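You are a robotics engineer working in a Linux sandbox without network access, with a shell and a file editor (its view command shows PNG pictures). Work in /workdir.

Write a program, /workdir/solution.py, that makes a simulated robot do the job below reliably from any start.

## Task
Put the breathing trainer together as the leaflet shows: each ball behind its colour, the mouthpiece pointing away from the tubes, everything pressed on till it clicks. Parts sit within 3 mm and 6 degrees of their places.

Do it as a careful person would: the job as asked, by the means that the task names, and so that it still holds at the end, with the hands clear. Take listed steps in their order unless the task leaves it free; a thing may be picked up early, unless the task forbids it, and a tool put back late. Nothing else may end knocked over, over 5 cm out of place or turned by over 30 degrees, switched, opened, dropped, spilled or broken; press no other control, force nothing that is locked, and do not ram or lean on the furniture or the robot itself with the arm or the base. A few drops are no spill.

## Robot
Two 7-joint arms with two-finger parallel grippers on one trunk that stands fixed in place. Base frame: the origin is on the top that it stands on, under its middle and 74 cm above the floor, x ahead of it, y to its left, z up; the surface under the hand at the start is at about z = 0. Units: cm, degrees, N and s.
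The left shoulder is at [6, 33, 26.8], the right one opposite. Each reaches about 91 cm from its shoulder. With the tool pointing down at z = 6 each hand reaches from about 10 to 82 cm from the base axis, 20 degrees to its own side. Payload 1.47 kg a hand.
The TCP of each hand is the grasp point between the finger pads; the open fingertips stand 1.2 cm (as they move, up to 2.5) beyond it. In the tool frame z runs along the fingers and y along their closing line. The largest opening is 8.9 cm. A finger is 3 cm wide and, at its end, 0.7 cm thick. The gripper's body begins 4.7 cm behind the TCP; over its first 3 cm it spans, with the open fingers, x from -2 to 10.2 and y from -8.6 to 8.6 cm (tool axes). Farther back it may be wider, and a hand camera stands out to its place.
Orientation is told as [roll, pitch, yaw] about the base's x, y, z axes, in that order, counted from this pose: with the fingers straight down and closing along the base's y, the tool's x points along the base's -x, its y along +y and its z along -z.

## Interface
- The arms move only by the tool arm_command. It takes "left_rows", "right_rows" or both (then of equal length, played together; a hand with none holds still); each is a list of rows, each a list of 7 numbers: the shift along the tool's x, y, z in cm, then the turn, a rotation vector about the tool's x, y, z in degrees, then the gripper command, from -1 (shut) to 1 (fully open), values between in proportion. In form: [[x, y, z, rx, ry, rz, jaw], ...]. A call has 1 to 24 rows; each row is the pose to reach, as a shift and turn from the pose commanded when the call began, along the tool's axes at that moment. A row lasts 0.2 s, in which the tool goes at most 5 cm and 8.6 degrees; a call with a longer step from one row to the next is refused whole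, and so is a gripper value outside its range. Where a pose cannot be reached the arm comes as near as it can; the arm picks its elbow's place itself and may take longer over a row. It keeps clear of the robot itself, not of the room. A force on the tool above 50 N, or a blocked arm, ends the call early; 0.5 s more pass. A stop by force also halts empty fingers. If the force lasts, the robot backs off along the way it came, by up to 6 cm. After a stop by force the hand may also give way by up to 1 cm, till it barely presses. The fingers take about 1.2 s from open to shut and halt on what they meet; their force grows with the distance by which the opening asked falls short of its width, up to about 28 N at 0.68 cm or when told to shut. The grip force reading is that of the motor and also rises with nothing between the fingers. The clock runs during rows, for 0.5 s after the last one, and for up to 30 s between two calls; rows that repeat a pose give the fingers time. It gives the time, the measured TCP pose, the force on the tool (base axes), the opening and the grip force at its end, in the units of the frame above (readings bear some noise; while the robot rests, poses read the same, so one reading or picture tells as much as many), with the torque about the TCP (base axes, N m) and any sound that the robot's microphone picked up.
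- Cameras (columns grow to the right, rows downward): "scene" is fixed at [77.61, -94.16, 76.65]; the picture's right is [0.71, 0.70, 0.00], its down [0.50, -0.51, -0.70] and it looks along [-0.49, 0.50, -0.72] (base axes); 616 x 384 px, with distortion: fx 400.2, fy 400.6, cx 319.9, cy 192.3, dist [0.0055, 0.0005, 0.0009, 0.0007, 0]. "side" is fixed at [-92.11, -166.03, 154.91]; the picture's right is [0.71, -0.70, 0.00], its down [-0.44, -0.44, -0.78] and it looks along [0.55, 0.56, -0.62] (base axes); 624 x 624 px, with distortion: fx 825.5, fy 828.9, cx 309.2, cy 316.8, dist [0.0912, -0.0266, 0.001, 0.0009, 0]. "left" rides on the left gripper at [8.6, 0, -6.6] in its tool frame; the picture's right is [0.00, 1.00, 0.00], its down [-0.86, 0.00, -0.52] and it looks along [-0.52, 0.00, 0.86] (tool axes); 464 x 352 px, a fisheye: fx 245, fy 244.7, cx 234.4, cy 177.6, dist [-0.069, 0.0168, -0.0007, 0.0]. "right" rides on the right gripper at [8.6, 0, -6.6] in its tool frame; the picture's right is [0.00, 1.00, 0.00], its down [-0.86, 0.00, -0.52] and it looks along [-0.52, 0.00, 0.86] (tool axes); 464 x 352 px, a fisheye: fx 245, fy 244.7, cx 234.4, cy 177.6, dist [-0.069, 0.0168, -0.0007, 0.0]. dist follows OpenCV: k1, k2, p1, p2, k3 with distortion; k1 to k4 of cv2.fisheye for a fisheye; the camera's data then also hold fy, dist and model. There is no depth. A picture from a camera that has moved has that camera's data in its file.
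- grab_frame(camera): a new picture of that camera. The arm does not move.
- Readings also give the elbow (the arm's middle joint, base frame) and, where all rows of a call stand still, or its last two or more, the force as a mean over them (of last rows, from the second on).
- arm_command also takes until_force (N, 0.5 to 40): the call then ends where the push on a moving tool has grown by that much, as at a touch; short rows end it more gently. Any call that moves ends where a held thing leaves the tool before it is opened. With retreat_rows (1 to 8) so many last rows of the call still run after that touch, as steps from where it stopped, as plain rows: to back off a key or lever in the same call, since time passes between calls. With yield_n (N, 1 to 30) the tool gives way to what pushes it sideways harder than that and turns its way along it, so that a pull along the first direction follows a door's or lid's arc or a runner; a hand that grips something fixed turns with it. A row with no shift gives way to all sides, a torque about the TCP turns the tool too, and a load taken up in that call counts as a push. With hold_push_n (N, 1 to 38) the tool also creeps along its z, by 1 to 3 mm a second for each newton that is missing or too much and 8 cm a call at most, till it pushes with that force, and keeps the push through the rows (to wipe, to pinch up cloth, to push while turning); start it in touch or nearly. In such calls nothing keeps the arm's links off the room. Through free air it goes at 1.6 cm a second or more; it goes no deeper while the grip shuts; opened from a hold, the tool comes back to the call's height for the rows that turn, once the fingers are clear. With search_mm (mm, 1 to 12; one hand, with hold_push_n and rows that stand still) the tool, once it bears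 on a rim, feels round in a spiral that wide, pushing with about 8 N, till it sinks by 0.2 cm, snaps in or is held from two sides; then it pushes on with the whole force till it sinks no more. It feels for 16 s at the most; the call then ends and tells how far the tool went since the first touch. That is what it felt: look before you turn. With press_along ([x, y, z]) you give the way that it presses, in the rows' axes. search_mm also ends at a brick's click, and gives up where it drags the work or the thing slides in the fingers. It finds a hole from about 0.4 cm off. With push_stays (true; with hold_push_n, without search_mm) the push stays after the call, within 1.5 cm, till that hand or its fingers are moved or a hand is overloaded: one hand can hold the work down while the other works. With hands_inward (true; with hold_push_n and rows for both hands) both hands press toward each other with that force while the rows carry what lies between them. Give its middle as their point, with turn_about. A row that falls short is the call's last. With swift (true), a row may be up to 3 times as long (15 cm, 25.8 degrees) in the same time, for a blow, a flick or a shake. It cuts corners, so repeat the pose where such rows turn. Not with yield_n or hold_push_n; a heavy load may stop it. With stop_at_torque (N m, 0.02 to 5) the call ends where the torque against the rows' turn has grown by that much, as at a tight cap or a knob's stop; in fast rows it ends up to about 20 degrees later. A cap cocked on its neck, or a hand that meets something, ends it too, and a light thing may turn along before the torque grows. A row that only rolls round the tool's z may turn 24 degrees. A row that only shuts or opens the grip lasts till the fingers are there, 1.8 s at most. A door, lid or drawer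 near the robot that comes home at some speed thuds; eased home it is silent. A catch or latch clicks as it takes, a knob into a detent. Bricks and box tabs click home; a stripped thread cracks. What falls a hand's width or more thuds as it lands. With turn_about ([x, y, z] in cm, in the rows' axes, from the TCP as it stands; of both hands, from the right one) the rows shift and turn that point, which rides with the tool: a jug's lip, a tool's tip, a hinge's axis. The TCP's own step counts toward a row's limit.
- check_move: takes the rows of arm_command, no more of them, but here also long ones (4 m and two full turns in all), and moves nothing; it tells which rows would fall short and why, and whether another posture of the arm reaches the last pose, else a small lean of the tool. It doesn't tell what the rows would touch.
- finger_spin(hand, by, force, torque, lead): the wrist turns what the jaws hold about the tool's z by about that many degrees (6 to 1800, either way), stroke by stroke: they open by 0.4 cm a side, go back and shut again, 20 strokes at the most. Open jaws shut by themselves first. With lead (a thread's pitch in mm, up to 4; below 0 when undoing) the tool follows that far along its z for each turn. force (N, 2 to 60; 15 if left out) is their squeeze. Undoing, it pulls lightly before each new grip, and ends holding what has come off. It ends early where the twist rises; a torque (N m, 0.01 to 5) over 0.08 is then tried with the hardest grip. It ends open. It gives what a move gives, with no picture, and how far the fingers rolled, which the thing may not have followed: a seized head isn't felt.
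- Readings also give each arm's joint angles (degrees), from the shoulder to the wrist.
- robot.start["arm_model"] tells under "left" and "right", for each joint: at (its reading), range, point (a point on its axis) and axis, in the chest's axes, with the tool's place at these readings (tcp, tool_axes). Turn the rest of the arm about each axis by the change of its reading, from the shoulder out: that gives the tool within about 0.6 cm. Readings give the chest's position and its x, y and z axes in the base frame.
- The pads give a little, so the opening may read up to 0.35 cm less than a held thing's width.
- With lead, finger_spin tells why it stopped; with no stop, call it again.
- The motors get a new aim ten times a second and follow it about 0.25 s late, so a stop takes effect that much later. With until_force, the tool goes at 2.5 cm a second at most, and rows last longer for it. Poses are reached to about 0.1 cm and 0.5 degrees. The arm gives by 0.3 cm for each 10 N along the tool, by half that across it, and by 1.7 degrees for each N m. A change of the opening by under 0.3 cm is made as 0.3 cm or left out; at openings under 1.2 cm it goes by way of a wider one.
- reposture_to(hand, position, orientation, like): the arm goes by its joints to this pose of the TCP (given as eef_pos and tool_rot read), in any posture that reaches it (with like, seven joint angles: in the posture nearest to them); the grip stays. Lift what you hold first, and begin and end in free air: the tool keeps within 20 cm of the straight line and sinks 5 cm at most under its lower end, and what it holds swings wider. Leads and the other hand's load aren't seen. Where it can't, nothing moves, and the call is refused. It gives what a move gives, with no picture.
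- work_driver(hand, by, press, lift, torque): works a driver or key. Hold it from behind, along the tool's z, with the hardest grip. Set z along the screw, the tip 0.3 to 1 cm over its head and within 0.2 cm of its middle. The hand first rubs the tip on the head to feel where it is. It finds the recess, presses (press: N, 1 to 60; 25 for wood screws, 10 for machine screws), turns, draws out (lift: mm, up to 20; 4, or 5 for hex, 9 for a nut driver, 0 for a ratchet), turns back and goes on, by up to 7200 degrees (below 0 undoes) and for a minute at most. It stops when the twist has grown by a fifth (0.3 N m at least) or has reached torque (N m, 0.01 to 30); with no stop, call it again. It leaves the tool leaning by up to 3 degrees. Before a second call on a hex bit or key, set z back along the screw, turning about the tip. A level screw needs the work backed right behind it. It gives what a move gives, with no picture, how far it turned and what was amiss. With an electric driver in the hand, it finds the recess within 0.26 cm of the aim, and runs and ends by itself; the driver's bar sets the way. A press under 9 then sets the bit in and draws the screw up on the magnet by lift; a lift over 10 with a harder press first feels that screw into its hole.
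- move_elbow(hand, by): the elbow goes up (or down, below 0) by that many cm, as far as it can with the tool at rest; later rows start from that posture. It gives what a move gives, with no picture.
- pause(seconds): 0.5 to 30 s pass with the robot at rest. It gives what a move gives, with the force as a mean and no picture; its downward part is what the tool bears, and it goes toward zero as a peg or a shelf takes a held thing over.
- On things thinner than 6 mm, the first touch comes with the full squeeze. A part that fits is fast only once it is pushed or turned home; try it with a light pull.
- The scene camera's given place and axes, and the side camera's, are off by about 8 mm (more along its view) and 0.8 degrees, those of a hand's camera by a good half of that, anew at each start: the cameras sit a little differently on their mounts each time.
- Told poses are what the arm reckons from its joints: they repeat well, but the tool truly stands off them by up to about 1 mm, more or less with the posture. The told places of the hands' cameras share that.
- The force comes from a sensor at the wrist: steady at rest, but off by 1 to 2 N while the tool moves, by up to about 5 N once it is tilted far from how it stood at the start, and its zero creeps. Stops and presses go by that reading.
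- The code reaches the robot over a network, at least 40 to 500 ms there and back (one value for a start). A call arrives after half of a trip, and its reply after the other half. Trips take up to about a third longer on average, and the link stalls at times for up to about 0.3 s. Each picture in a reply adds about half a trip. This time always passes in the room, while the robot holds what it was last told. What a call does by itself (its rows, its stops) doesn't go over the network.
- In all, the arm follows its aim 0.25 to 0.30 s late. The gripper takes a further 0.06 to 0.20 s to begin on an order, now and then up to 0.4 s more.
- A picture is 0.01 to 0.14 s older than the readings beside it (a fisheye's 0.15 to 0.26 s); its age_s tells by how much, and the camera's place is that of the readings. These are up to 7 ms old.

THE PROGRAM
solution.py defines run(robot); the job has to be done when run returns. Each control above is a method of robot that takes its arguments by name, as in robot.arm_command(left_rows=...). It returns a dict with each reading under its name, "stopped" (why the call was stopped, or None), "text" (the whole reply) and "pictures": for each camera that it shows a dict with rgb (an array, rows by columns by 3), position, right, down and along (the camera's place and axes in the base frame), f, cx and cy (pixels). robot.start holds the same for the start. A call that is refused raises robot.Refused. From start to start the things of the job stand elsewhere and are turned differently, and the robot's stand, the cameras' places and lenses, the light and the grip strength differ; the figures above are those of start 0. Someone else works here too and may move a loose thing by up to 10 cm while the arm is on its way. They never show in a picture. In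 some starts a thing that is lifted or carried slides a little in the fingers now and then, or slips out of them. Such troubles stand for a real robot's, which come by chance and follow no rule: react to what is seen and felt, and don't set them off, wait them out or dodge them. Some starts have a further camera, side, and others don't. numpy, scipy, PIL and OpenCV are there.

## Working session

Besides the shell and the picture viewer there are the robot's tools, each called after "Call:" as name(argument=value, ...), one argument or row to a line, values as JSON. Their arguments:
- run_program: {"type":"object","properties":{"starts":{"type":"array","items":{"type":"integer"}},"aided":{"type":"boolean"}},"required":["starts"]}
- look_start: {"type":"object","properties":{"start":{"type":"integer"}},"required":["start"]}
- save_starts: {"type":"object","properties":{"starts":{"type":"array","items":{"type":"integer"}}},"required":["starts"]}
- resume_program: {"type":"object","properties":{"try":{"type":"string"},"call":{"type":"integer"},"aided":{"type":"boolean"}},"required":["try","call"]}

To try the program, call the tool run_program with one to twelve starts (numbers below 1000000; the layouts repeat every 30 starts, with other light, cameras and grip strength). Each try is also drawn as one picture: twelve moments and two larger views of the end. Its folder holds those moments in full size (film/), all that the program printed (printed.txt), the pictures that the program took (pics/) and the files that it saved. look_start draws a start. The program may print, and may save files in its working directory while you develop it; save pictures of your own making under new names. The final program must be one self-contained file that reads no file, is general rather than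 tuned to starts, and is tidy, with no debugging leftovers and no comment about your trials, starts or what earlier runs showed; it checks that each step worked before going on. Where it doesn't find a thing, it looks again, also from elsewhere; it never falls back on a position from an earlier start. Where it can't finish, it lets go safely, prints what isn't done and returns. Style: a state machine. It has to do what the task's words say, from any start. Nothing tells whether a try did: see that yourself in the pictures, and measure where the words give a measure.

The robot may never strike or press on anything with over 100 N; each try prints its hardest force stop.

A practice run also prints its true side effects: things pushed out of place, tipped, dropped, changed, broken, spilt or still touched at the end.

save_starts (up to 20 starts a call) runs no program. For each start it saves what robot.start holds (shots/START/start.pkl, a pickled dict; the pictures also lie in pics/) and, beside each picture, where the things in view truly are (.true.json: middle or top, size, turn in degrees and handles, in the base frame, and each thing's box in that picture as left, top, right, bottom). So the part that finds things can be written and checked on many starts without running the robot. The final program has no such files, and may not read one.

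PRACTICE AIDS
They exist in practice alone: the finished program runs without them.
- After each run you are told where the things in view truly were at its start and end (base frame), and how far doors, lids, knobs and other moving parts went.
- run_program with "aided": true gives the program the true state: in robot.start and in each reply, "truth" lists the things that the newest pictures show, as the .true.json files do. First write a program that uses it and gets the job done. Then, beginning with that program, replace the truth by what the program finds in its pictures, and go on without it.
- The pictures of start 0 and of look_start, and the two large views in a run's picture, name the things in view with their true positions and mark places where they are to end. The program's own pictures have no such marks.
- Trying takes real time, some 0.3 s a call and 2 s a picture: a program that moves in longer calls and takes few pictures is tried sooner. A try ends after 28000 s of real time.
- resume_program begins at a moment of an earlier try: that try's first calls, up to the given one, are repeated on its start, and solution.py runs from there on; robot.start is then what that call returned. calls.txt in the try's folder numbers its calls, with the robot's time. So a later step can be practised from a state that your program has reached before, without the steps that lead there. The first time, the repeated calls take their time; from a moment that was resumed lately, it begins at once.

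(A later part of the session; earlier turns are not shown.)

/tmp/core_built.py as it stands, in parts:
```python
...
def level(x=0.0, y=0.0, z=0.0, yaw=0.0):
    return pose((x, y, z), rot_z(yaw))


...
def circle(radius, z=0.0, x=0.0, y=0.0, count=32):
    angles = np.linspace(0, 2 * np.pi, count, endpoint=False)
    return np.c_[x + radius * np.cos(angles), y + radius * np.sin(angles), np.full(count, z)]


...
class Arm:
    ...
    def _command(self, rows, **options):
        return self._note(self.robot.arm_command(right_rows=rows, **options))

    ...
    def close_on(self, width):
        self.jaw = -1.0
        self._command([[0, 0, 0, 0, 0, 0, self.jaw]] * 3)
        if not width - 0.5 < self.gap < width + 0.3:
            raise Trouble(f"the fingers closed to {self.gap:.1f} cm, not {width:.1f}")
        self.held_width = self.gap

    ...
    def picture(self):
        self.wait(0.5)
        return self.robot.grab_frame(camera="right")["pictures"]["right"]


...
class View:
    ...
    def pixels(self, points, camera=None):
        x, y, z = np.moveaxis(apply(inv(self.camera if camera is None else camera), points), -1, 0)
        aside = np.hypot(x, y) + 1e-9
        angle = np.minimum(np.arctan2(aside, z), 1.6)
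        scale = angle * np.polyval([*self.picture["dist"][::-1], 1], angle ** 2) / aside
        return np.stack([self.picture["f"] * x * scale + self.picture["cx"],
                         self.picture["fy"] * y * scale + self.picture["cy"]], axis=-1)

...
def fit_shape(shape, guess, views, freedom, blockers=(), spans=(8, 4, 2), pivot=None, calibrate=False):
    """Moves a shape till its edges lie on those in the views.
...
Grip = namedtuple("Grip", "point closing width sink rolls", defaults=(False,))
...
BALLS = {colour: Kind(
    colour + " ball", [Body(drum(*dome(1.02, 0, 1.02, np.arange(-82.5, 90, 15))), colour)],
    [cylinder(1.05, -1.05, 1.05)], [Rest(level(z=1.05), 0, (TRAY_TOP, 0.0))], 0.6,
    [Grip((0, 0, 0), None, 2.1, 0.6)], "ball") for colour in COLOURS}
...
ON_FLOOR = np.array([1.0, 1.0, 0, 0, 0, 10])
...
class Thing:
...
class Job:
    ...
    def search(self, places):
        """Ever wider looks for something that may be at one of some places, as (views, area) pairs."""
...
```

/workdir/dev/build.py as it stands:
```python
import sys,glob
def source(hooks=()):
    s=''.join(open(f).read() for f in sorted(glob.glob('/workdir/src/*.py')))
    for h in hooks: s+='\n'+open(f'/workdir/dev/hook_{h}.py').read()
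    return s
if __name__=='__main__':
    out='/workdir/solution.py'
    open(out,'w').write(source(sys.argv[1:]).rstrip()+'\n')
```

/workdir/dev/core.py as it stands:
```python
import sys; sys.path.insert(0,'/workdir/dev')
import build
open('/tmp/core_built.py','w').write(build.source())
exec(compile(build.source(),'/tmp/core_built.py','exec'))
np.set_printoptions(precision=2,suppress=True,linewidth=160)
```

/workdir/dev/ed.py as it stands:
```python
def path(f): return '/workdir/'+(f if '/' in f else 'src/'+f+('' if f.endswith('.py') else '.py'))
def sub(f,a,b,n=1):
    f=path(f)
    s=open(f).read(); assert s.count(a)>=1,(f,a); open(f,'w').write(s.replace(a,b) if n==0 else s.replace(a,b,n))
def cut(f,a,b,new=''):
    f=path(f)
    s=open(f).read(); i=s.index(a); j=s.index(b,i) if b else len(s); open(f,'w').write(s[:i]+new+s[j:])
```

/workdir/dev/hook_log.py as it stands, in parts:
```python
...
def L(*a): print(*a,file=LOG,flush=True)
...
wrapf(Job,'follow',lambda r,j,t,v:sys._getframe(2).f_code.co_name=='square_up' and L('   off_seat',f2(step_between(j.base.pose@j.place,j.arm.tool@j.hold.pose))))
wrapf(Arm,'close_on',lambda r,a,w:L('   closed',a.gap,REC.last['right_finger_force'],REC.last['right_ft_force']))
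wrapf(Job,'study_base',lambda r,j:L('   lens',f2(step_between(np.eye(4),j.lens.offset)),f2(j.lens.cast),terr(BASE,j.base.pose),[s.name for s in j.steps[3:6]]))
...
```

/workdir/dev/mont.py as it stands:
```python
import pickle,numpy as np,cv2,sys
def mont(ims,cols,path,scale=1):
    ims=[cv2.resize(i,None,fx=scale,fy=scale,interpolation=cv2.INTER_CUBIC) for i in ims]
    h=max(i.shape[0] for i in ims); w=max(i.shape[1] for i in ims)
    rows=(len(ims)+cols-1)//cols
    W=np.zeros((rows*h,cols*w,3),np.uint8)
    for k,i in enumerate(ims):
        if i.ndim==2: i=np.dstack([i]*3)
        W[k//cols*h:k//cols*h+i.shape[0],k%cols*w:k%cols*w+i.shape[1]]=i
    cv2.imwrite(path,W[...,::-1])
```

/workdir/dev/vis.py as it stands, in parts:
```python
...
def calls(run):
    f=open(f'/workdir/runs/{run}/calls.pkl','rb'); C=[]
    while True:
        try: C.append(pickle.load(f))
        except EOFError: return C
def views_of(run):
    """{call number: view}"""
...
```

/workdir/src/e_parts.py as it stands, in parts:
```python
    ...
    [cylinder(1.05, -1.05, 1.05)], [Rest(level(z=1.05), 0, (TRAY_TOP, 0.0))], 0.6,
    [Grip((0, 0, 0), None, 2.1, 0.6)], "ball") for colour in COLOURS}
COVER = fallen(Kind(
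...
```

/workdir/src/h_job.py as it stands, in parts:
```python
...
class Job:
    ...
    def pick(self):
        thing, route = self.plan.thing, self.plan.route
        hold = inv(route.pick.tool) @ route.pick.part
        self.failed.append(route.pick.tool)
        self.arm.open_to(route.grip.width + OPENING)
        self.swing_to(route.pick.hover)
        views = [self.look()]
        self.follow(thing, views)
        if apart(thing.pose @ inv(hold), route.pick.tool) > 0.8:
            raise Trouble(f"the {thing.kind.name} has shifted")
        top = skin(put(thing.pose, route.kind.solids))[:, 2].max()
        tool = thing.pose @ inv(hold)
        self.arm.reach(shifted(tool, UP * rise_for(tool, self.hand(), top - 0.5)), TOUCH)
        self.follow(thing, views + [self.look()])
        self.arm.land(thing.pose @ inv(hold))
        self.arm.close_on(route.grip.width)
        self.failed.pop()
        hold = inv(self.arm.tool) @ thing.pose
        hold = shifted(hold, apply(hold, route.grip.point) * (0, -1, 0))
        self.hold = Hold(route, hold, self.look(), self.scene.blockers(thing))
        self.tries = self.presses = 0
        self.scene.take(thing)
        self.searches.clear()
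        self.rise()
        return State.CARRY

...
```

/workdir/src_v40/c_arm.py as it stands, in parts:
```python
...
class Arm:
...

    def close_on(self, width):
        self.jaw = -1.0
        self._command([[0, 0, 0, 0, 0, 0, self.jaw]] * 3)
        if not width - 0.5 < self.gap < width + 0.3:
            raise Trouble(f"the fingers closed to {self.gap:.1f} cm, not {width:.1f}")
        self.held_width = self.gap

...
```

View /workdir/runs/044_start246/film.png

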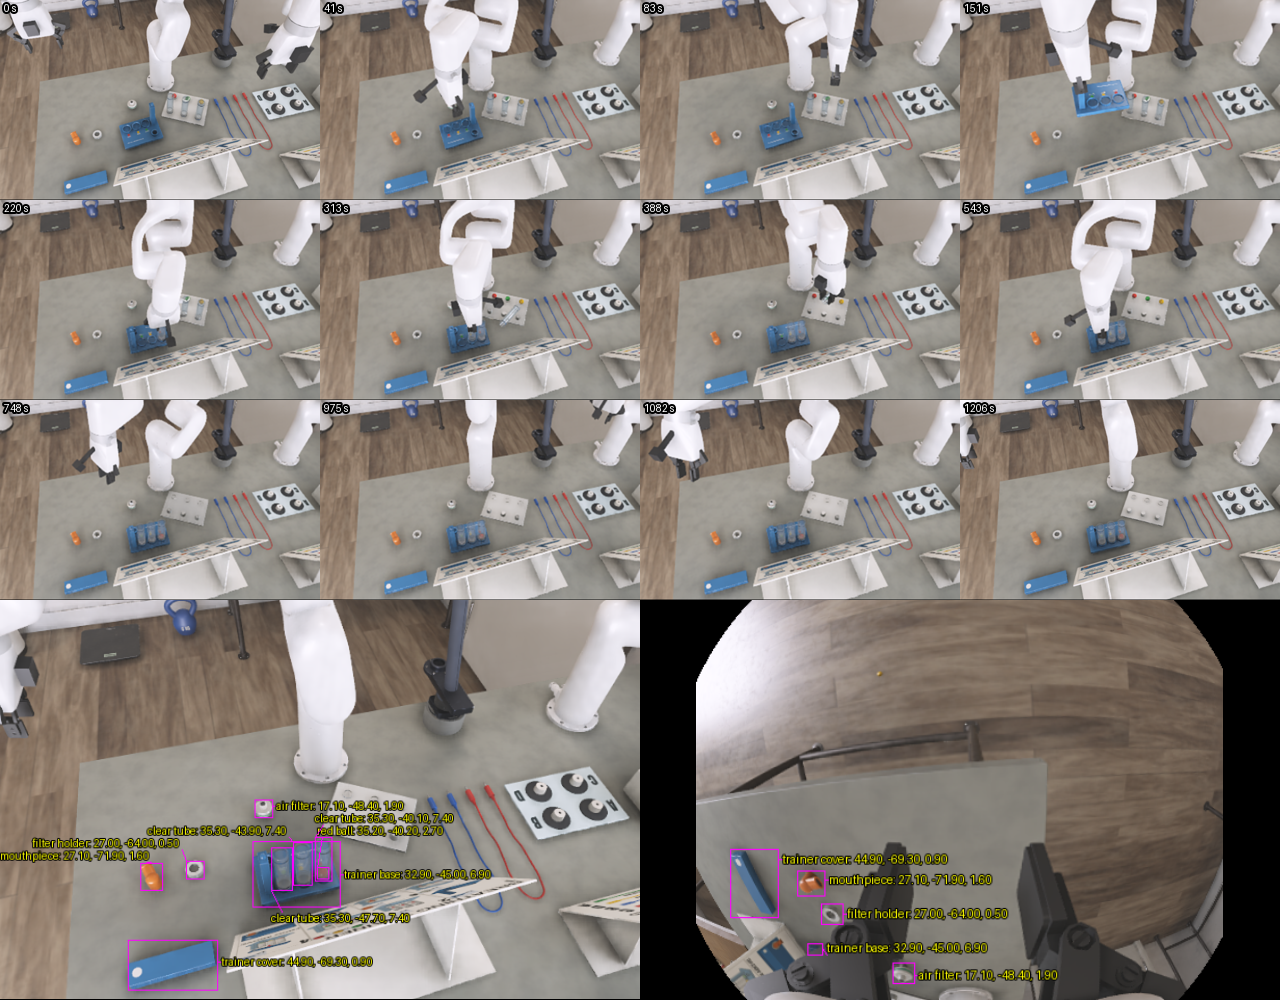

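```bash
cd /workdir/dev; sed -n 250,292p ../runs/044_start246/calls.txt | cut -c1-200; cat > /tmp/v.py <<'E'
import sys; sys.path.insert(0,'/workdir/dev')
from vis import *
V=views_of(sys.argv[1]); ns=[n for n in V if int(sys.argv[2])<=n<=int(sys.argv[3])]
ims=[]
for n in ns:
    im=V[n].picture['rgb'].copy(); cv2.putText(im,str(n),(5,20),0,.7,(255,255,0),2); ims.append(im)
mont(ims,3,'/tmp/m.png'); print(ns)
E
python3 /tmp/v.py 044_start246 240 290
```

```text
250 541.0 s arm_command
251 542.8 s arm_command
252 544.5 s arm_command
253 546.4 s arm_command
254 548.7 s reposture_to
255 550.1 s reposture_to
256 551.5 s pause
257 551.8 s grab_frame
258 557.9 s arm_command
259 559.2 s pause
260 559.6 s grab_frame
261 561.9 s arm_command
262 563.0 s arm_command
263 565.0 s arm_command
264 566.4 s pause
265 566.7 s grab_frame
266 569.4 s arm_command
267 570.8 s pause
268 571.1 s grab_frame
269 573.3 s reposture_to
270 574.8 s reposture_to
271 576.1 s pause
272 576.5 s grab_frame
273 578.5 s arm_command
274 579.8 s pause
275 580.1 s grab_frame
276 582.0 s arm_command
277 583.0 s arm_command
278 584.4 s pause
279 584.8 s grab_frame
280 586.5 s arm_command
281 587.8 s arm_command
282 590.9 s reposture_to
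283 592.2 s pause
284 592.6 s grab_frame
285 595.8 s arm_command
286 599.2 s reposture_to
287 600.6 s pause
288 601.0 s grab_frame
289 603.1 s reposture_to
290 604.4 s pause
291 604.8 s grab_frame
292 608.0 s reposture_to
[240, 243, 257, 260, 265, 268, 272, 275, 279, 284, 288]
```

View /tmp/m.png

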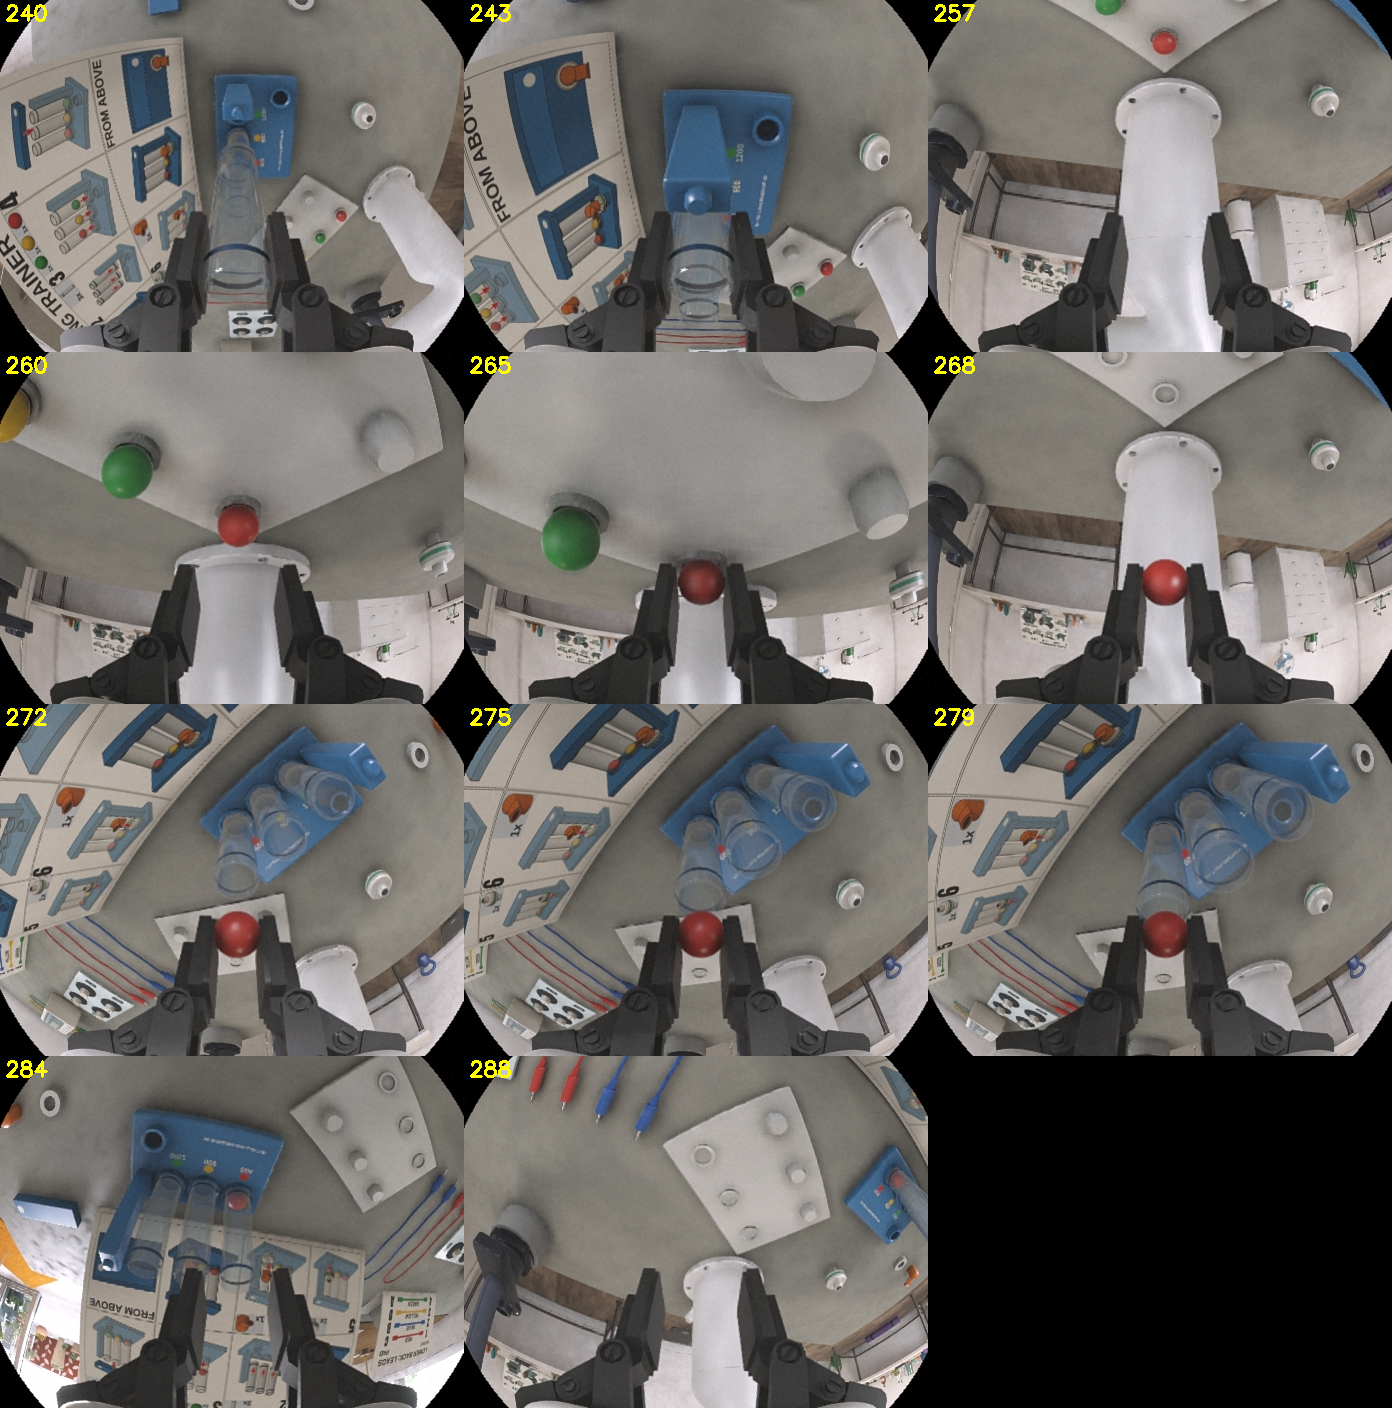

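```bash
cd /workdir/dev; cat > /tmp/g.py <<'E'
import re,glob,collections
R=collections.defaultdict(list)
for f in sorted(glob.glob('/workdir/runs/0[34]*/log.txt')):
    cur=None
    for l in open(f):
        m=re.match(r"   plan \('([a-z ]+)', (\w+), 'lean (\d+)>\d+ cost [\d.]+', '\[(.*?)\]'",l)
        if m: cur=(m[1],int(m[3]),m[4])
        m=re.match(r"   closed ([\d.]+) [\d.]+ (.*)",l)
        if m and cur and 'ball' in cur[0]: R[(cur[1],cur[2].split()[-1])].append((float(m[1]),f.split('/')[-2][4:],m[2]))
for k in sorted(R):
    v=sorted(R[k]); print(k,len(v),'gaps',v[0][0],v[len(v)//2][0],v[-4:])
E
python3 /tmp/g.py; cat > /tmp/c.py <<'E'
import sys; sys.path.insert(0,'/workdir/dev')
from vis import *
C=calls(sys.argv[1])
for n in range(int(sys.argv[2]),int(sys.argv[3])+1):
    c=C[n]
    if c[0]=='grab_frame': continue
    if isinstance(c[2],str): print(n,c[0],c[2][:150]); continue
    r=c[2]; print(n,c[0],r['right_eef_pos'],r['right_tool_rot'],'gap',r['right_finger_gap'],'F',r['right_ft_force'],r.get('stopped'),re.findall('heard:.*',r['text']))
E
python3 /tmp/c.py 044_start246 256 270
```

```text
(0, '1.70') 73 gaps 2.06 2.08 [(2.09, 'start247', '[0.7, 0.0, 0.4]'), (2.09, 'start247', '[0.9, 0.0, 0.1]'), (2.09, 'start68', '[-0.1, 0.0, 0.5]'), (2.09, 'start68', '[0.0, -0.3, 0.0]')]
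(11, '1.05') 1 gaps 2.09 2.09 [(2.09, 'start235', '[1.4, 0.0, 0.3]')]
(11, '1.70') 45 gaps 2.06 2.08 [(2.09, 'start250', '[0.3, -0.1, 0.4]'), (2.09, 'start46', '[0.1, -0.3, 0.5]'), (2.09, 'start46', '[0.4, -0.3, 0.5]'), (2.09, 'start68', '[-0.4, 0.0, 0.0]')]
(22, '1.70') 42 gaps 2.06 2.08 [(2.09, 'start46', '[0.5, 0.1, 1.6]'), (2.09, 'start46', '[0.6, -1.0, 2.4]'), (2.09, 'start46', '[0.9, -0.7, 1.9]'), (2.09, 'start46', '[1.3, 0.5, 2.9]')]
(22, '2.29') 1 gaps 2.08 2.08 [(2.08, 'start49', '[-0.3, 0.2, 1.2]')]
(31, '1.70') 13 gaps 2.08 2.09 [(2.09, 'start233', '[1.2, -0.1, 0.7]'), (2.09, 'start233', '[1.4, 0.2, 1.3]'), (2.09, 'start244', '[0.8, 0.2, 0.8]'), (2.28, 'start246', '[0.0, -0.8, 0.0]')]
(40, '1.05') 1 gaps 2.07 2.07 [(2.07, 'start236', '[1.3, -1.3, 0.9]')]
256 pause [17.04, -29.59, 19.09] [0.0, -31.0, -164.9] gap 3.79 F [0.0, -0.4, 0.3] None []
258 arm_command [17.12, -29.46, 6.57] [0.0, -31.0, -164.9] gap 3.79 F [0.1, -0.3, 0.4] None []
259 pause [17.12, -29.47, 6.58] [0.0, -31.0, -164.9] gap 3.79 F [0.3, -0.5, 0.4] None []
261 arm_command [17.17, -29.5, 3.73] [0.0, -31.2, -165.4] gap 3.79 F [0.2, -0.1, 0.1] None []
262 arm_command [17.15, -29.5, 3.73] [0.0, -31.1, -164.9] gap 3.79 F [0.1, -0.3, -0.2] None []
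263 arm_command [17.14, -29.5, 3.73] [0.3, -30.7, -165.0] gap 2.28 F [0.0, -0.8, 0.0] None []
264 pause [17.14, -29.5, 3.73] [0.3, -30.7, -165.0] gap 2.28 F [-0.3, -0.3, 0.0] None []
266 arm_command [17.12, -29.52, 19.07] [0.0, -30.9, -164.9] gap 2.09 F [-0.1, -0.3, -0.2] None []
267 pause [17.13, -29.51, 19.04] [0.0, -30.9, -164.9] gap 2.09 F [-0.2, -0.4, -0.2] None ['heard: thud, thud, thud']
269 reposture_to [34.66, -39.65, 29.57] [0.1, 0.0, 135.0] gap 2.09 F [-0.3, 0.2, -0.3] None []
270 reposture_to [34.67, -39.61, 19.59] [0.1, -0.1, 135.1] gap 2.09 F [-0.5, -0.1, -0.4] None []
```

```bash
cd /workdir; cat src/b_body.py
```

```text
# ---------------------------------------------------------------- the robot's body

SHOULDER = np.array([6.0, -33.0, 26.8])
UPPER_ARM = np.array([5.25, 0.0, 29.3])
FOREARM = np.array([-7.75, 0.0, 34.25])
HAND = np.array([-7.6, 0.0, 24.68])
JOINT_LOW = np.array([-165, -110, -60, 5, -130, 8, -163])
JOINT_HIGH = np.array([165, 110, 60, 176, 130, 170, 163])
RAISED_JOINTS = np.array([-22.0, 0.0, 112.0, 0.0, 90.0])
CAMERA = pose((8.6, 0.0, -6.6), rot_y(-31.1) @ rot_z(90))
WIDEST_GAP = 8.9
PAD_HALF_WIDTH = 1.5

ROBOT_SOLIDS = [
    cylinder(4.9, 0, 32, 6, -33), cylinder(6.4, 0, 1.6, 6, -33), box(5, 6, 0, 6, -1, -33),
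    cylinder(9, 14, 62, 6, 33), cylinder(6.4, 0, 14, 6, 33), cylinder(8, 14, 45, 8.6, 40),
    cylinder(5.2, 0, 7.5), box(22, 5.2, 7, 10.2, -3.6),
    Solid(pose((-11, 0, 53.5), rot_y(-14.8)), (0.0, 0.0, 45.0), 2.4),
]

# The robot does not let its hand into this space round the arm's foot.
KEEP_OUT = Obstacles([cylinder(6.3, 0, 32, 6, -33), cylinder(6.6, 0, 17.2, 6.5, -33.3),
                      cylinder(6.9, 3, 10.5, 7.4, -33)])

# Balls (x, y, z, radius) that fill the links, by the number of the joint that carries them.
SHOULDER_BALLS = {2: [(0, 7.5, 0, 4.7), (0, 7.5, 4, 4.7), (0, 7, 8, 4.7), (0, 0, 6, 4.3), (0, 3, 12, 4.5),
                      (0, 0, 16, 4.5), (0, 0, 21, 4.5)]}
ARM_BALLS = {4: [(0, 0, 0, 4.6), (0, -7, 0, 4.6), (-4, -6, 7, 4.2), (-7.75, 0, 14, 4.2)],
             5: [(0, 0, -15, 4.0), (0, -3, -10, 4.0), (0, -5.5, -5, 3.8), (0, -5.5, 0, 3.8)],
             6: [(0, 0, 0, 4.0), (-7.6, 0, -1, 4.2), (-7.6, 0, 4, 4.0)]}


def tool_turn(heading, lean=0.0):
    """Fingers down, the camera toward the heading, the wrist leaning toward the camera's side."""
    return rot_z(heading) @ rot_y(lean) @ np.diag([1.0, -1.0, -1.0])


def link_poses(joints):
    """The pose of each link of the right arm; the last one is the tool's."""
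    turns = [np.eye(3)]
    for number, angle in enumerate(joints + np.r_[np.zeros(6), 180]):
        turns.append(turns[-1] @ (rot_y if number % 2 else rot_z)(angle))
    elbow = SHOULDER + turns[3] @ UPPER_ARM
    wrist = elbow + turns[4] @ FOREARM
    origins = [SHOULDER] * 3 + [elbow] * 2 + [wrist] * 2 + [wrist + turns[6] @ HAND]
    return [pose(origin, turn) for origin, turn in zip(origins, turns)]


def posture(tool):
    """The least twisted joint angles that give this tool pose, or None."""
    q7 = np.arange(-162.0, 163.0, 2.0)
    hand = tool[:3, :3] @ rot_z(-q7 - 180)
    reach = tool[:3, 3] - hand @ HAND - SHOULDER
    upper, fore = norm(UPPER_ARM), norm(FOREARM)
    bend = ((reach ** 2).sum(axis=1) - upper ** 2 - fore ** 2) / (2 * upper * fore)
    q4 = np.degrees(np.arccos(bend.clip(-1, 1)) + np.arctan2(*UPPER_ARM[::2]) - np.arctan2(*FOREARM[::2]))
    in_forearm = rot_y(-q4) @ UPPER_ARM + FOREARM
    in_hand = np.einsum("nji,nj->ni", hand, reach)
    share = in_forearm[:, 2] / np.hypot(in_hand[:, 0], in_hand[:, 2])
    solvable = (abs(bend) < 1) & (abs(share) < 1)
    found = []
    for branch in (1, -1):
        q6 = wrap(np.degrees(np.arctan2(-in_hand[:, 0], in_hand[:, 2]) + branch * np.arccos(share.clip(-1, 1))))
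        q5 = wrap(bearing(in_forearm.T) - bearing(np.einsum("nij,nj->in", rot_y(q6), in_hand)))
        turn = hand @ rot_y(-q6) @ rot_z(-q5) @ rot_y(-q4)
        sign = np.where(turn[:, 2, 0] < 0, 1, -1)
        q1 = bearing(sign * turn[:, :2, 2].T)
        q2 = sign * np.degrees(np.arccos(turn[:, 2, 2].clip(-1, 1)))
        q3 = bearing([-sign * turn[:, 2, 0], sign * turn[:, 2, 1]])
        joints = np.c_[q1, q2, q3, q4, q5, q6, q7]
        found += list(joints[solvable & ((joints > JOINT_LOW) & (joints < JOINT_HIGH)).all(axis=1)])
    return found[np.argmin(strain(np.array(found)))] if found else None


def strain(joints):
    """How awkward a posture is; 0 is at ease."""
    size = abs(joints.T)
    return (2 * (size[1] - 72).clip(0) + size[2] + 3 * (size[3] - 168).clip(0) + 0.3 * size[4]
            + 2 * (25 - size[5]).clip(0) + 2 * (size[6] - 135).clip(0)) / 40


def tip_reach(gap):
    """How far the fingertips stand beyond the TCP at an opening."""
    return np.sqrt(5.5 ** 2 - (gap / 2 - 0.9) ** 2) - 3.0


@lru_cache(maxsize=None)
def hand_balls(gap):
    """Balls (x, y, z, radius, wanted clearance) that fill the hand, in the tool's frame."""
    half, tip = gap / 2, tip_reach(gap)
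    elbow_y, elbow_z = 3.6 + 0.81 * half, -3.8 - 0.67 * half
    quarter = [(x, half + y, tip, 0, 0.12) for x in (0, PAD_HALF_WIDTH) for y in (0, 0.7)]
    quarter += [(x, half + r, tip - back, r, 0.15) for x, r, back in (
        (0.4, 0.4, 0.6), (1.1, 0.4, 0.6), (0.3, 0.55, 1.4), (0.95, 0.55, 1.4),
        (0, 0.65, 2.3), (0.85, 0.65, 2.3), (0, 0.7, 3.3), (0.8, 0.7, 3.3))]
    quarter += [(0.5, y, z, 1.2, 0.3) for y, z in np.linspace((half + 1.3, tip - 4.7), (elbow_y, elbow_z), 3)]
    quarter += [(0.5, (elbow_y + 3.5) / 2, elbow_z - 1.8, 1.3, 0.3), (0, 1, -6.7, 2.1, 0.4), (0, 3, -6.7, 2.1, 0.4),
                (0, 2, -10, 3.1, 0.5), (0, 1.3, -14, 3.7, 0.8), (0, 0, -18, 4.0, 1.0)]
    balls = {(sx * x, sy * y, *rest) for x, y, *rest in quarter for sx in (1, -1) for sy in (1, -1)}
    balls |= {(-5.2, y, z, 0.6, 0.5) for y in (-1.2, 1.2) for z in (-8.2, -10.8)}
    balls |= {(8.9, 0, -8, 1.9, 0.6), (6.8, 0, -9.6, 1.4, 0.6), (4.8, 0, -11, 1.4, 0.6)}
    return np.array(sorted(balls), float)


def link_balls(links, table):
    return np.vstack([np.c_[apply(links[number], np.array(balls)[:, :3]), np.array(balls)[:, 3]]
                      for number, balls in table.items()])


def hand_room(tools, balls, obstacles):
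    """The clearance to spare at each of some tool poses; below 0 there is too little."""
    tools = np.array(tools)
    points = np.einsum("nij,kj->nki", tools[:, :3, :3], balls[:, :3]) + tools[:, None, :3, 3]
    needed = balls[:, 3] + balls[:, 4]
    to_table = (points[..., 2] - needed).min(axis=1)
    room = (obstacles.distance(points) - needed).min(axis=1)
    return np.where(to_table < 0, np.minimum(to_table, room), room)


def arm_room(joints, balls, obstacles):
    """The clearance to spare between the arm and the room, and between its own two ends."""
    links = link_poses(joints)
    arm, shoulder = link_balls(links, ARM_BALLS), link_balls(links, SHOULDER_BALLS)
    to_room = np.minimum(obstacles.distance(arm[:, :3]), arm[:, 2]) - arm[:, 3] - 1.2
    far_end = np.vstack([arm[-5:], np.c_[apply(links[7], balls[:, :3]), balls[:, 3]]])
    to_self = norm(far_end[:, None, :3] - shoulder[:, :3], axis=2) - far_end[:, 3:] - shoulder[:, 3] - 1.0
    return min(to_room.min(), to_self.min())
```

```bash
cd /workdir/dev; cat > /tmp/g.py <<'E'
import re,glob,collections
R=collections.defaultdict(list)
for f in sorted(glob.glob('/workdir/runs/0[34]*/log.txt')):
    cur=None
    for l in open(f):
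        m=re.match(r"   plan \('([a-z ]+)', (\w+), 'lean (\d+)>\d+ cost [\d.]+', '\[(.*?)\]'",l)
        if m: cur=(m[1],int(m[3]),m[4])
        m=re.match(r"   closed ([\d.]+) [\d.]+ (.*)",l)
        if m and cur: R[cur[0].split()[-1]].append(round(float(m[1])*25)/25)
for k in sorted(R): print(k,sorted(collections.Counter(R[k]).items()))
E
python3 /tmp/g.py; cat > /tmp/r.py <<'E'
import sys; sys.path.insert(0,'/workdir/dev')
from vis import *
V=views_of('044_start246'); ims=[]
for n,c in ((260,(19.8,-24.4)),(265,(19.8,-24.4)),(260,(16.85,-29.57)),(268,(16.85,-29.57))):
    v=V[n]; S=8
    th=Thing(BALLS['green' if c[0]>19 else 'red'],level(*c,1.7))
    if n!=268: F=fit_shape(th.kind.shape,th.pose,[v],ON_FLOOR*(1,1,1,1,1,0),(),(10,5,2)).pose
    else: F=th.pose
    im=cv2.resize(v.picture['rgb'],None,fx=S,fy=S,interpolation=cv2.INTER_CUBIC)
    im=(255*(im/255.)**.7).astype(np.uint8)
    for z,col in ((0.65,(255,0,0)),(0.95,(0,0,255))):
        for p in v.pixels(circle(1.15,z,*F[:2,3],count=40)): cv2.circle(im,tuple(((p+.5)*S).astype(int)),2,col,-1)
    u=(v.pixels(F[None,:3,3])[0]*S).astype(int); im=np.pad(im,((350,350),(350,350),(0,0))); ims.append(im[u[1]:u[1]+600,u[0]:u[0]+700])
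mont(ims,2,'/tmp/m.png')
E
python3 /tmp/r.py
```

```text
ball [(2.08, 175), (2.28, 1)]
base [(2.56, 1), (2.6, 13), (4.0, 17)]
cover [(4.0, 82), (4.04, 2), (4.08, 1)]
filter [(3.72, 25), (3.76, 53), (3.8, 7), (3.92, 1)]
mouthpiece [(2.44, 1), (2.48, 60), (3.12, 4), (3.16, 1), (3.2, 1), (4.44, 1), (4.52, 16), (4.56, 29), (4.6, 8)]
tube [(2.64, 1), (2.68, 14), (2.72, 78), (2.76, 90), (2.8, 63)]
```

View /tmp/m.png

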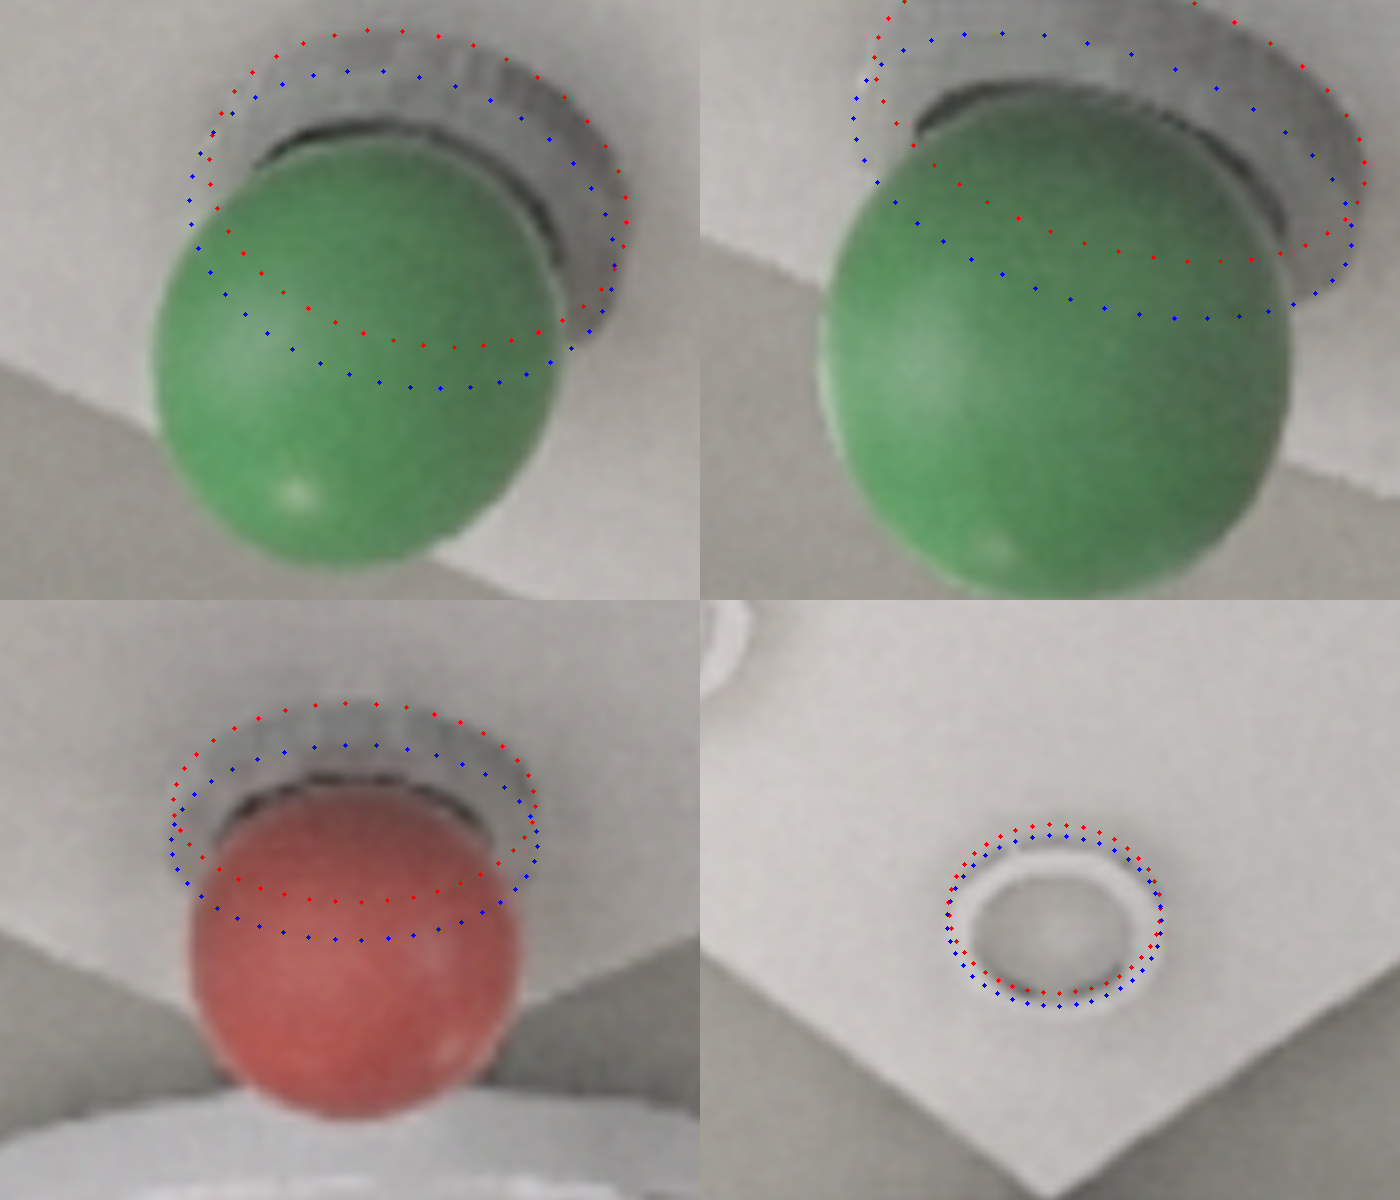

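```bash
cd /workdir/dev; cat > /tmp/e3.py <<'E'
import sys; sys.path.insert(0,'/workdir/dev')
from ed import *
sub('e_parts','[Grip((0, 0, 0), None, 2.1, 0.6)], "ball")','[Grip((0, 0, 0), None, 2.1, 0.5)], "ball")')
sub('c_arm','''    def close_on(self, width):
        self.jaw = -1.0
        self._command([[0, 0, 0, 0, 0, 0, self.jaw]] * 3)
        if not width - 0.5 < self.gap < width + 0.3:''','''    def close_on(self, width, excess):
        """Shuts the fingers on a part; if they stay wider by more than the excess, they hold something else."""
        self.jaw = -1.0
        self._command([[0, 0, 0, 0, 0, 0, self.jaw]] * 3)
        if not width - 0.5 < self.gap < width + excess:''')
sub('h_job','self.arm.close_on(route.grip.width)','self.arm.close_on(route.grip.width, 0.04 if thing.kind.form == "ball" else 0.3)')
sub('dev/hook_log.py',"lambda r,a,w:L('   closed'","lambda r,a,*w:L('   closed'")
E
python3 /tmp/e3.py; cat > /tmp/g.py <<'E'
import re,glob,collections
for f in sorted(glob.glob('/workdir/runs/04*/log.txt')):
    cur=None
    for l in open(f):
        m=re.match(r"   plan \('([a-z ]+)', (\w+), 'lean (\d+)>\d+ cost [\d.]+', '\[(.*?)\]'",l)
        if m: cur=(m[1],int(m[3]),m[4])
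        m=re.search(r"SLID \[(.*?)\]",l)
        if m and cur and 'ball' in cur[0]: print(f.split('/')[-2],cur[:2],m[1][:18])
E
python3 /tmp/g.py; cd ..; grep -n -B12 -A3 "POP" runs/044_start244/log.txt | cut -c1-200;  grep -n -B8 "!! Trouble the part slipped" runs/044_start247/log.txt runs/044_start250/log.txt | cut -c22-220
```

```text
040_start31 ('green ball', 0) -0.05 -0.00 -0.10 
040_start49 ('red ball', 22) -0.04 0.00 -0.63 0
040_start49 ('red ball', 22) 0.11 -0.00 -0.11 0
041_start215 ('yellow ball', 0) -0.06 -0.00 -0.26 
041_start216 ('green ball', 22) 0.01 -0.00 -0.23 0
041_start219 ('yellow ball', 0) -0.16 0.00 -0.16 0
043_start236 ('red ball', 40) -0.02 0.00 -0.36 -
043_start237 ('red ball', 11) -0.09 -0.00 -0.15 
043_start237 ('red ball', 11) -0.04 0.00 -0.21 0
043_start238 ('red ball', 22) 0.02 0.00 -0.23 0.
044_start242 ('red ball', 0) -0.10 0.00 -0.09 -
044_start243 ('red ball', 11) -0.01 0.00 -0.10 -
044_start247 ('red ball', 0) -0.03 0.00 -0.21 -
044_start249 ('yellow ball', 0) 0.14 0.00 0.00 -0.
044_start250 ('yellow ball', 11) -0.07 0.00 -0.25 0
137-   track cover True 1.00/136 at [43.93 -75.11 0.90]
138-   track cover True 1.00/142 0.98/278 0.99/278 at [43.97 -75.13 0.90]
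139-   closed 4.0 27.2 [0.0, 0.3, -0.2]
140-   hold0 1.00/119 1.00 bias [-0.15 -0.04 -0.08 0.07 0.10 0.01] at [44.11 -75.27 0.90]
141-CARRY call 244 t 428.0 cpu 50
142-   hold same 1.00 at [44.07 -75.28 16.86] n 246
143-ALIGN call 247 t 433.5 cpu 51
144-   hold same 0.97 at [22.16 -48.86 16.86] n 249
145-   track base True 0.98/92 0.98/92 at [22.87 -51.05 6.85]
146-   hold same 0.98 at [22.17 -48.79 15.43] n 252
147-   track base True 0.99/95 0.98/188 0.98/187 at [22.88 -51.05 6.85]
148-FEEL call 252 t None cpu 51
149:   !! POP | call 257
150-   bear 0 short [0.15 -0.07 0.45] cop [4.50 1.54] F [-2.9, 2.9, 7.1]  n 257
151-   !! Trouble a part has come loose | call 257 tool [22.25 -48.85 15.62] gap 4.0 None [-2.9, 2.9, 7.1]
152-RECOVER call 257 t 446.3 cpu 51
.txt-135-   inseat green ball True [0.11] at [27.67 -7.04 2.70]
.txt-136-CHOOSE call 233 t None cpu 58
.txt-137-   plan ('cover', True, 'lean 0>0 cost 1.0', '[38.32 -24.13 0.00]', '[30.37 -7.06 12.50]')
.txt-138-PICK call 233 t None cpu 58
.txt-139-   track cover True 1.00/137 at [38.30 -24.10 0.90]
.txt-140-   track cover True 0.74/143 1.00/280 0.89/280 at [38.31 -24.09 0.90]
.txt-141-   closed 4.0 27.1 [0.9, 0.2, 0.1]
.txt-142-   hold0 1.00/122 1.00 bias [-0.08 0.03 -0.11 -0.04 0.03 0.22] at [38.42 -24.03 0.90]
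.txt:143:   !! Trouble the part slipped out of the fingers | call 246 tool [38.35 -24.09 18.68] gap 0.99 stopped in row 8 (right hand): the held thing left the tool; the commanded pose is now the mea

.txt-17-   spot tube 2 views [1.00 1.00 1.00 1.00 1.00]  ['at [25.64 -15.36 6.40]', 'at [26.13 -21.32 6.40]', 'at [26.65 -27.34 6.40]']
.txt-18-CHOOSE call 41 t None cpu 22
.txt-19-   plan ('tube', True, 'lean 0>0 cost 0.6', '[26.65 -27.34 0.65]', '[31.01 -41.55 1.65]')
.txt-20-PICK call 41 t None cpu 28
.txt-21-   track tube True 0.77/35 at [26.63 -27.33 6.40]
.txt-22-   track tube True 0.80/56 0.79/91 0.79/91 at [26.61 -27.33 6.40]
.txt-23-   closed 2.75 27.4 [-0.1, -0.3, -0.1]
.txt-24-   hold0 0.87/63 0.86 bias [0.14 -0.05 -0.02 -0.45 0.09 0.00] at [26.48 -27.37 6.37]
.txt:25:   !! Trouble the part slipped out of the fingers | call 54 tool [26.43 -27.36 24.32] gap 0.0 stopped in row 7 (right hand): the held thing left the tool; the commanded pose is now the measur

.txt-159-   spot cover 2 views [0.96 0.95 0.49 0.49 0.33]  ['at [45.38 -65.59 0.90]']
.txt-160-CHOOSE call 258 t None cpu 62
.txt-161-   plan ('cover', True, 'lean 0>0 cost 0.6', '[45.38 -65.59 0.00]', '[35.79 -40.27 12.50]')
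.txt-162-PICK call 258 t None cpu 62
.txt-163-   track cover True 1.00/141 at [45.42 -65.61 0.90]
.txt-164-   track cover True 1.00/166 0.98/308 0.99/307 at [45.41 -65.67 0.90]
.txt-165-   closed 4.0 27.5 [0.3, 0.2, 0.2]
.txt-166-   hold0 1.00/153 1.00 bias [0.05 -0.06 -0.06 0.17 0.18 -0.17] at [45.36 -65.62 0.91]
.txt:167:   !! Trouble the part slipped out of the fingers | call 271 tool [45.37 -65.68 12.89] gap 1.07 stopped in row 6 (right hand): the held thing left the tool; the commanded pose is now the mea
```

```bash
cd /workdir; python3 dev/build.py log; cp -r src src_v45
```

```text
(no output)
```

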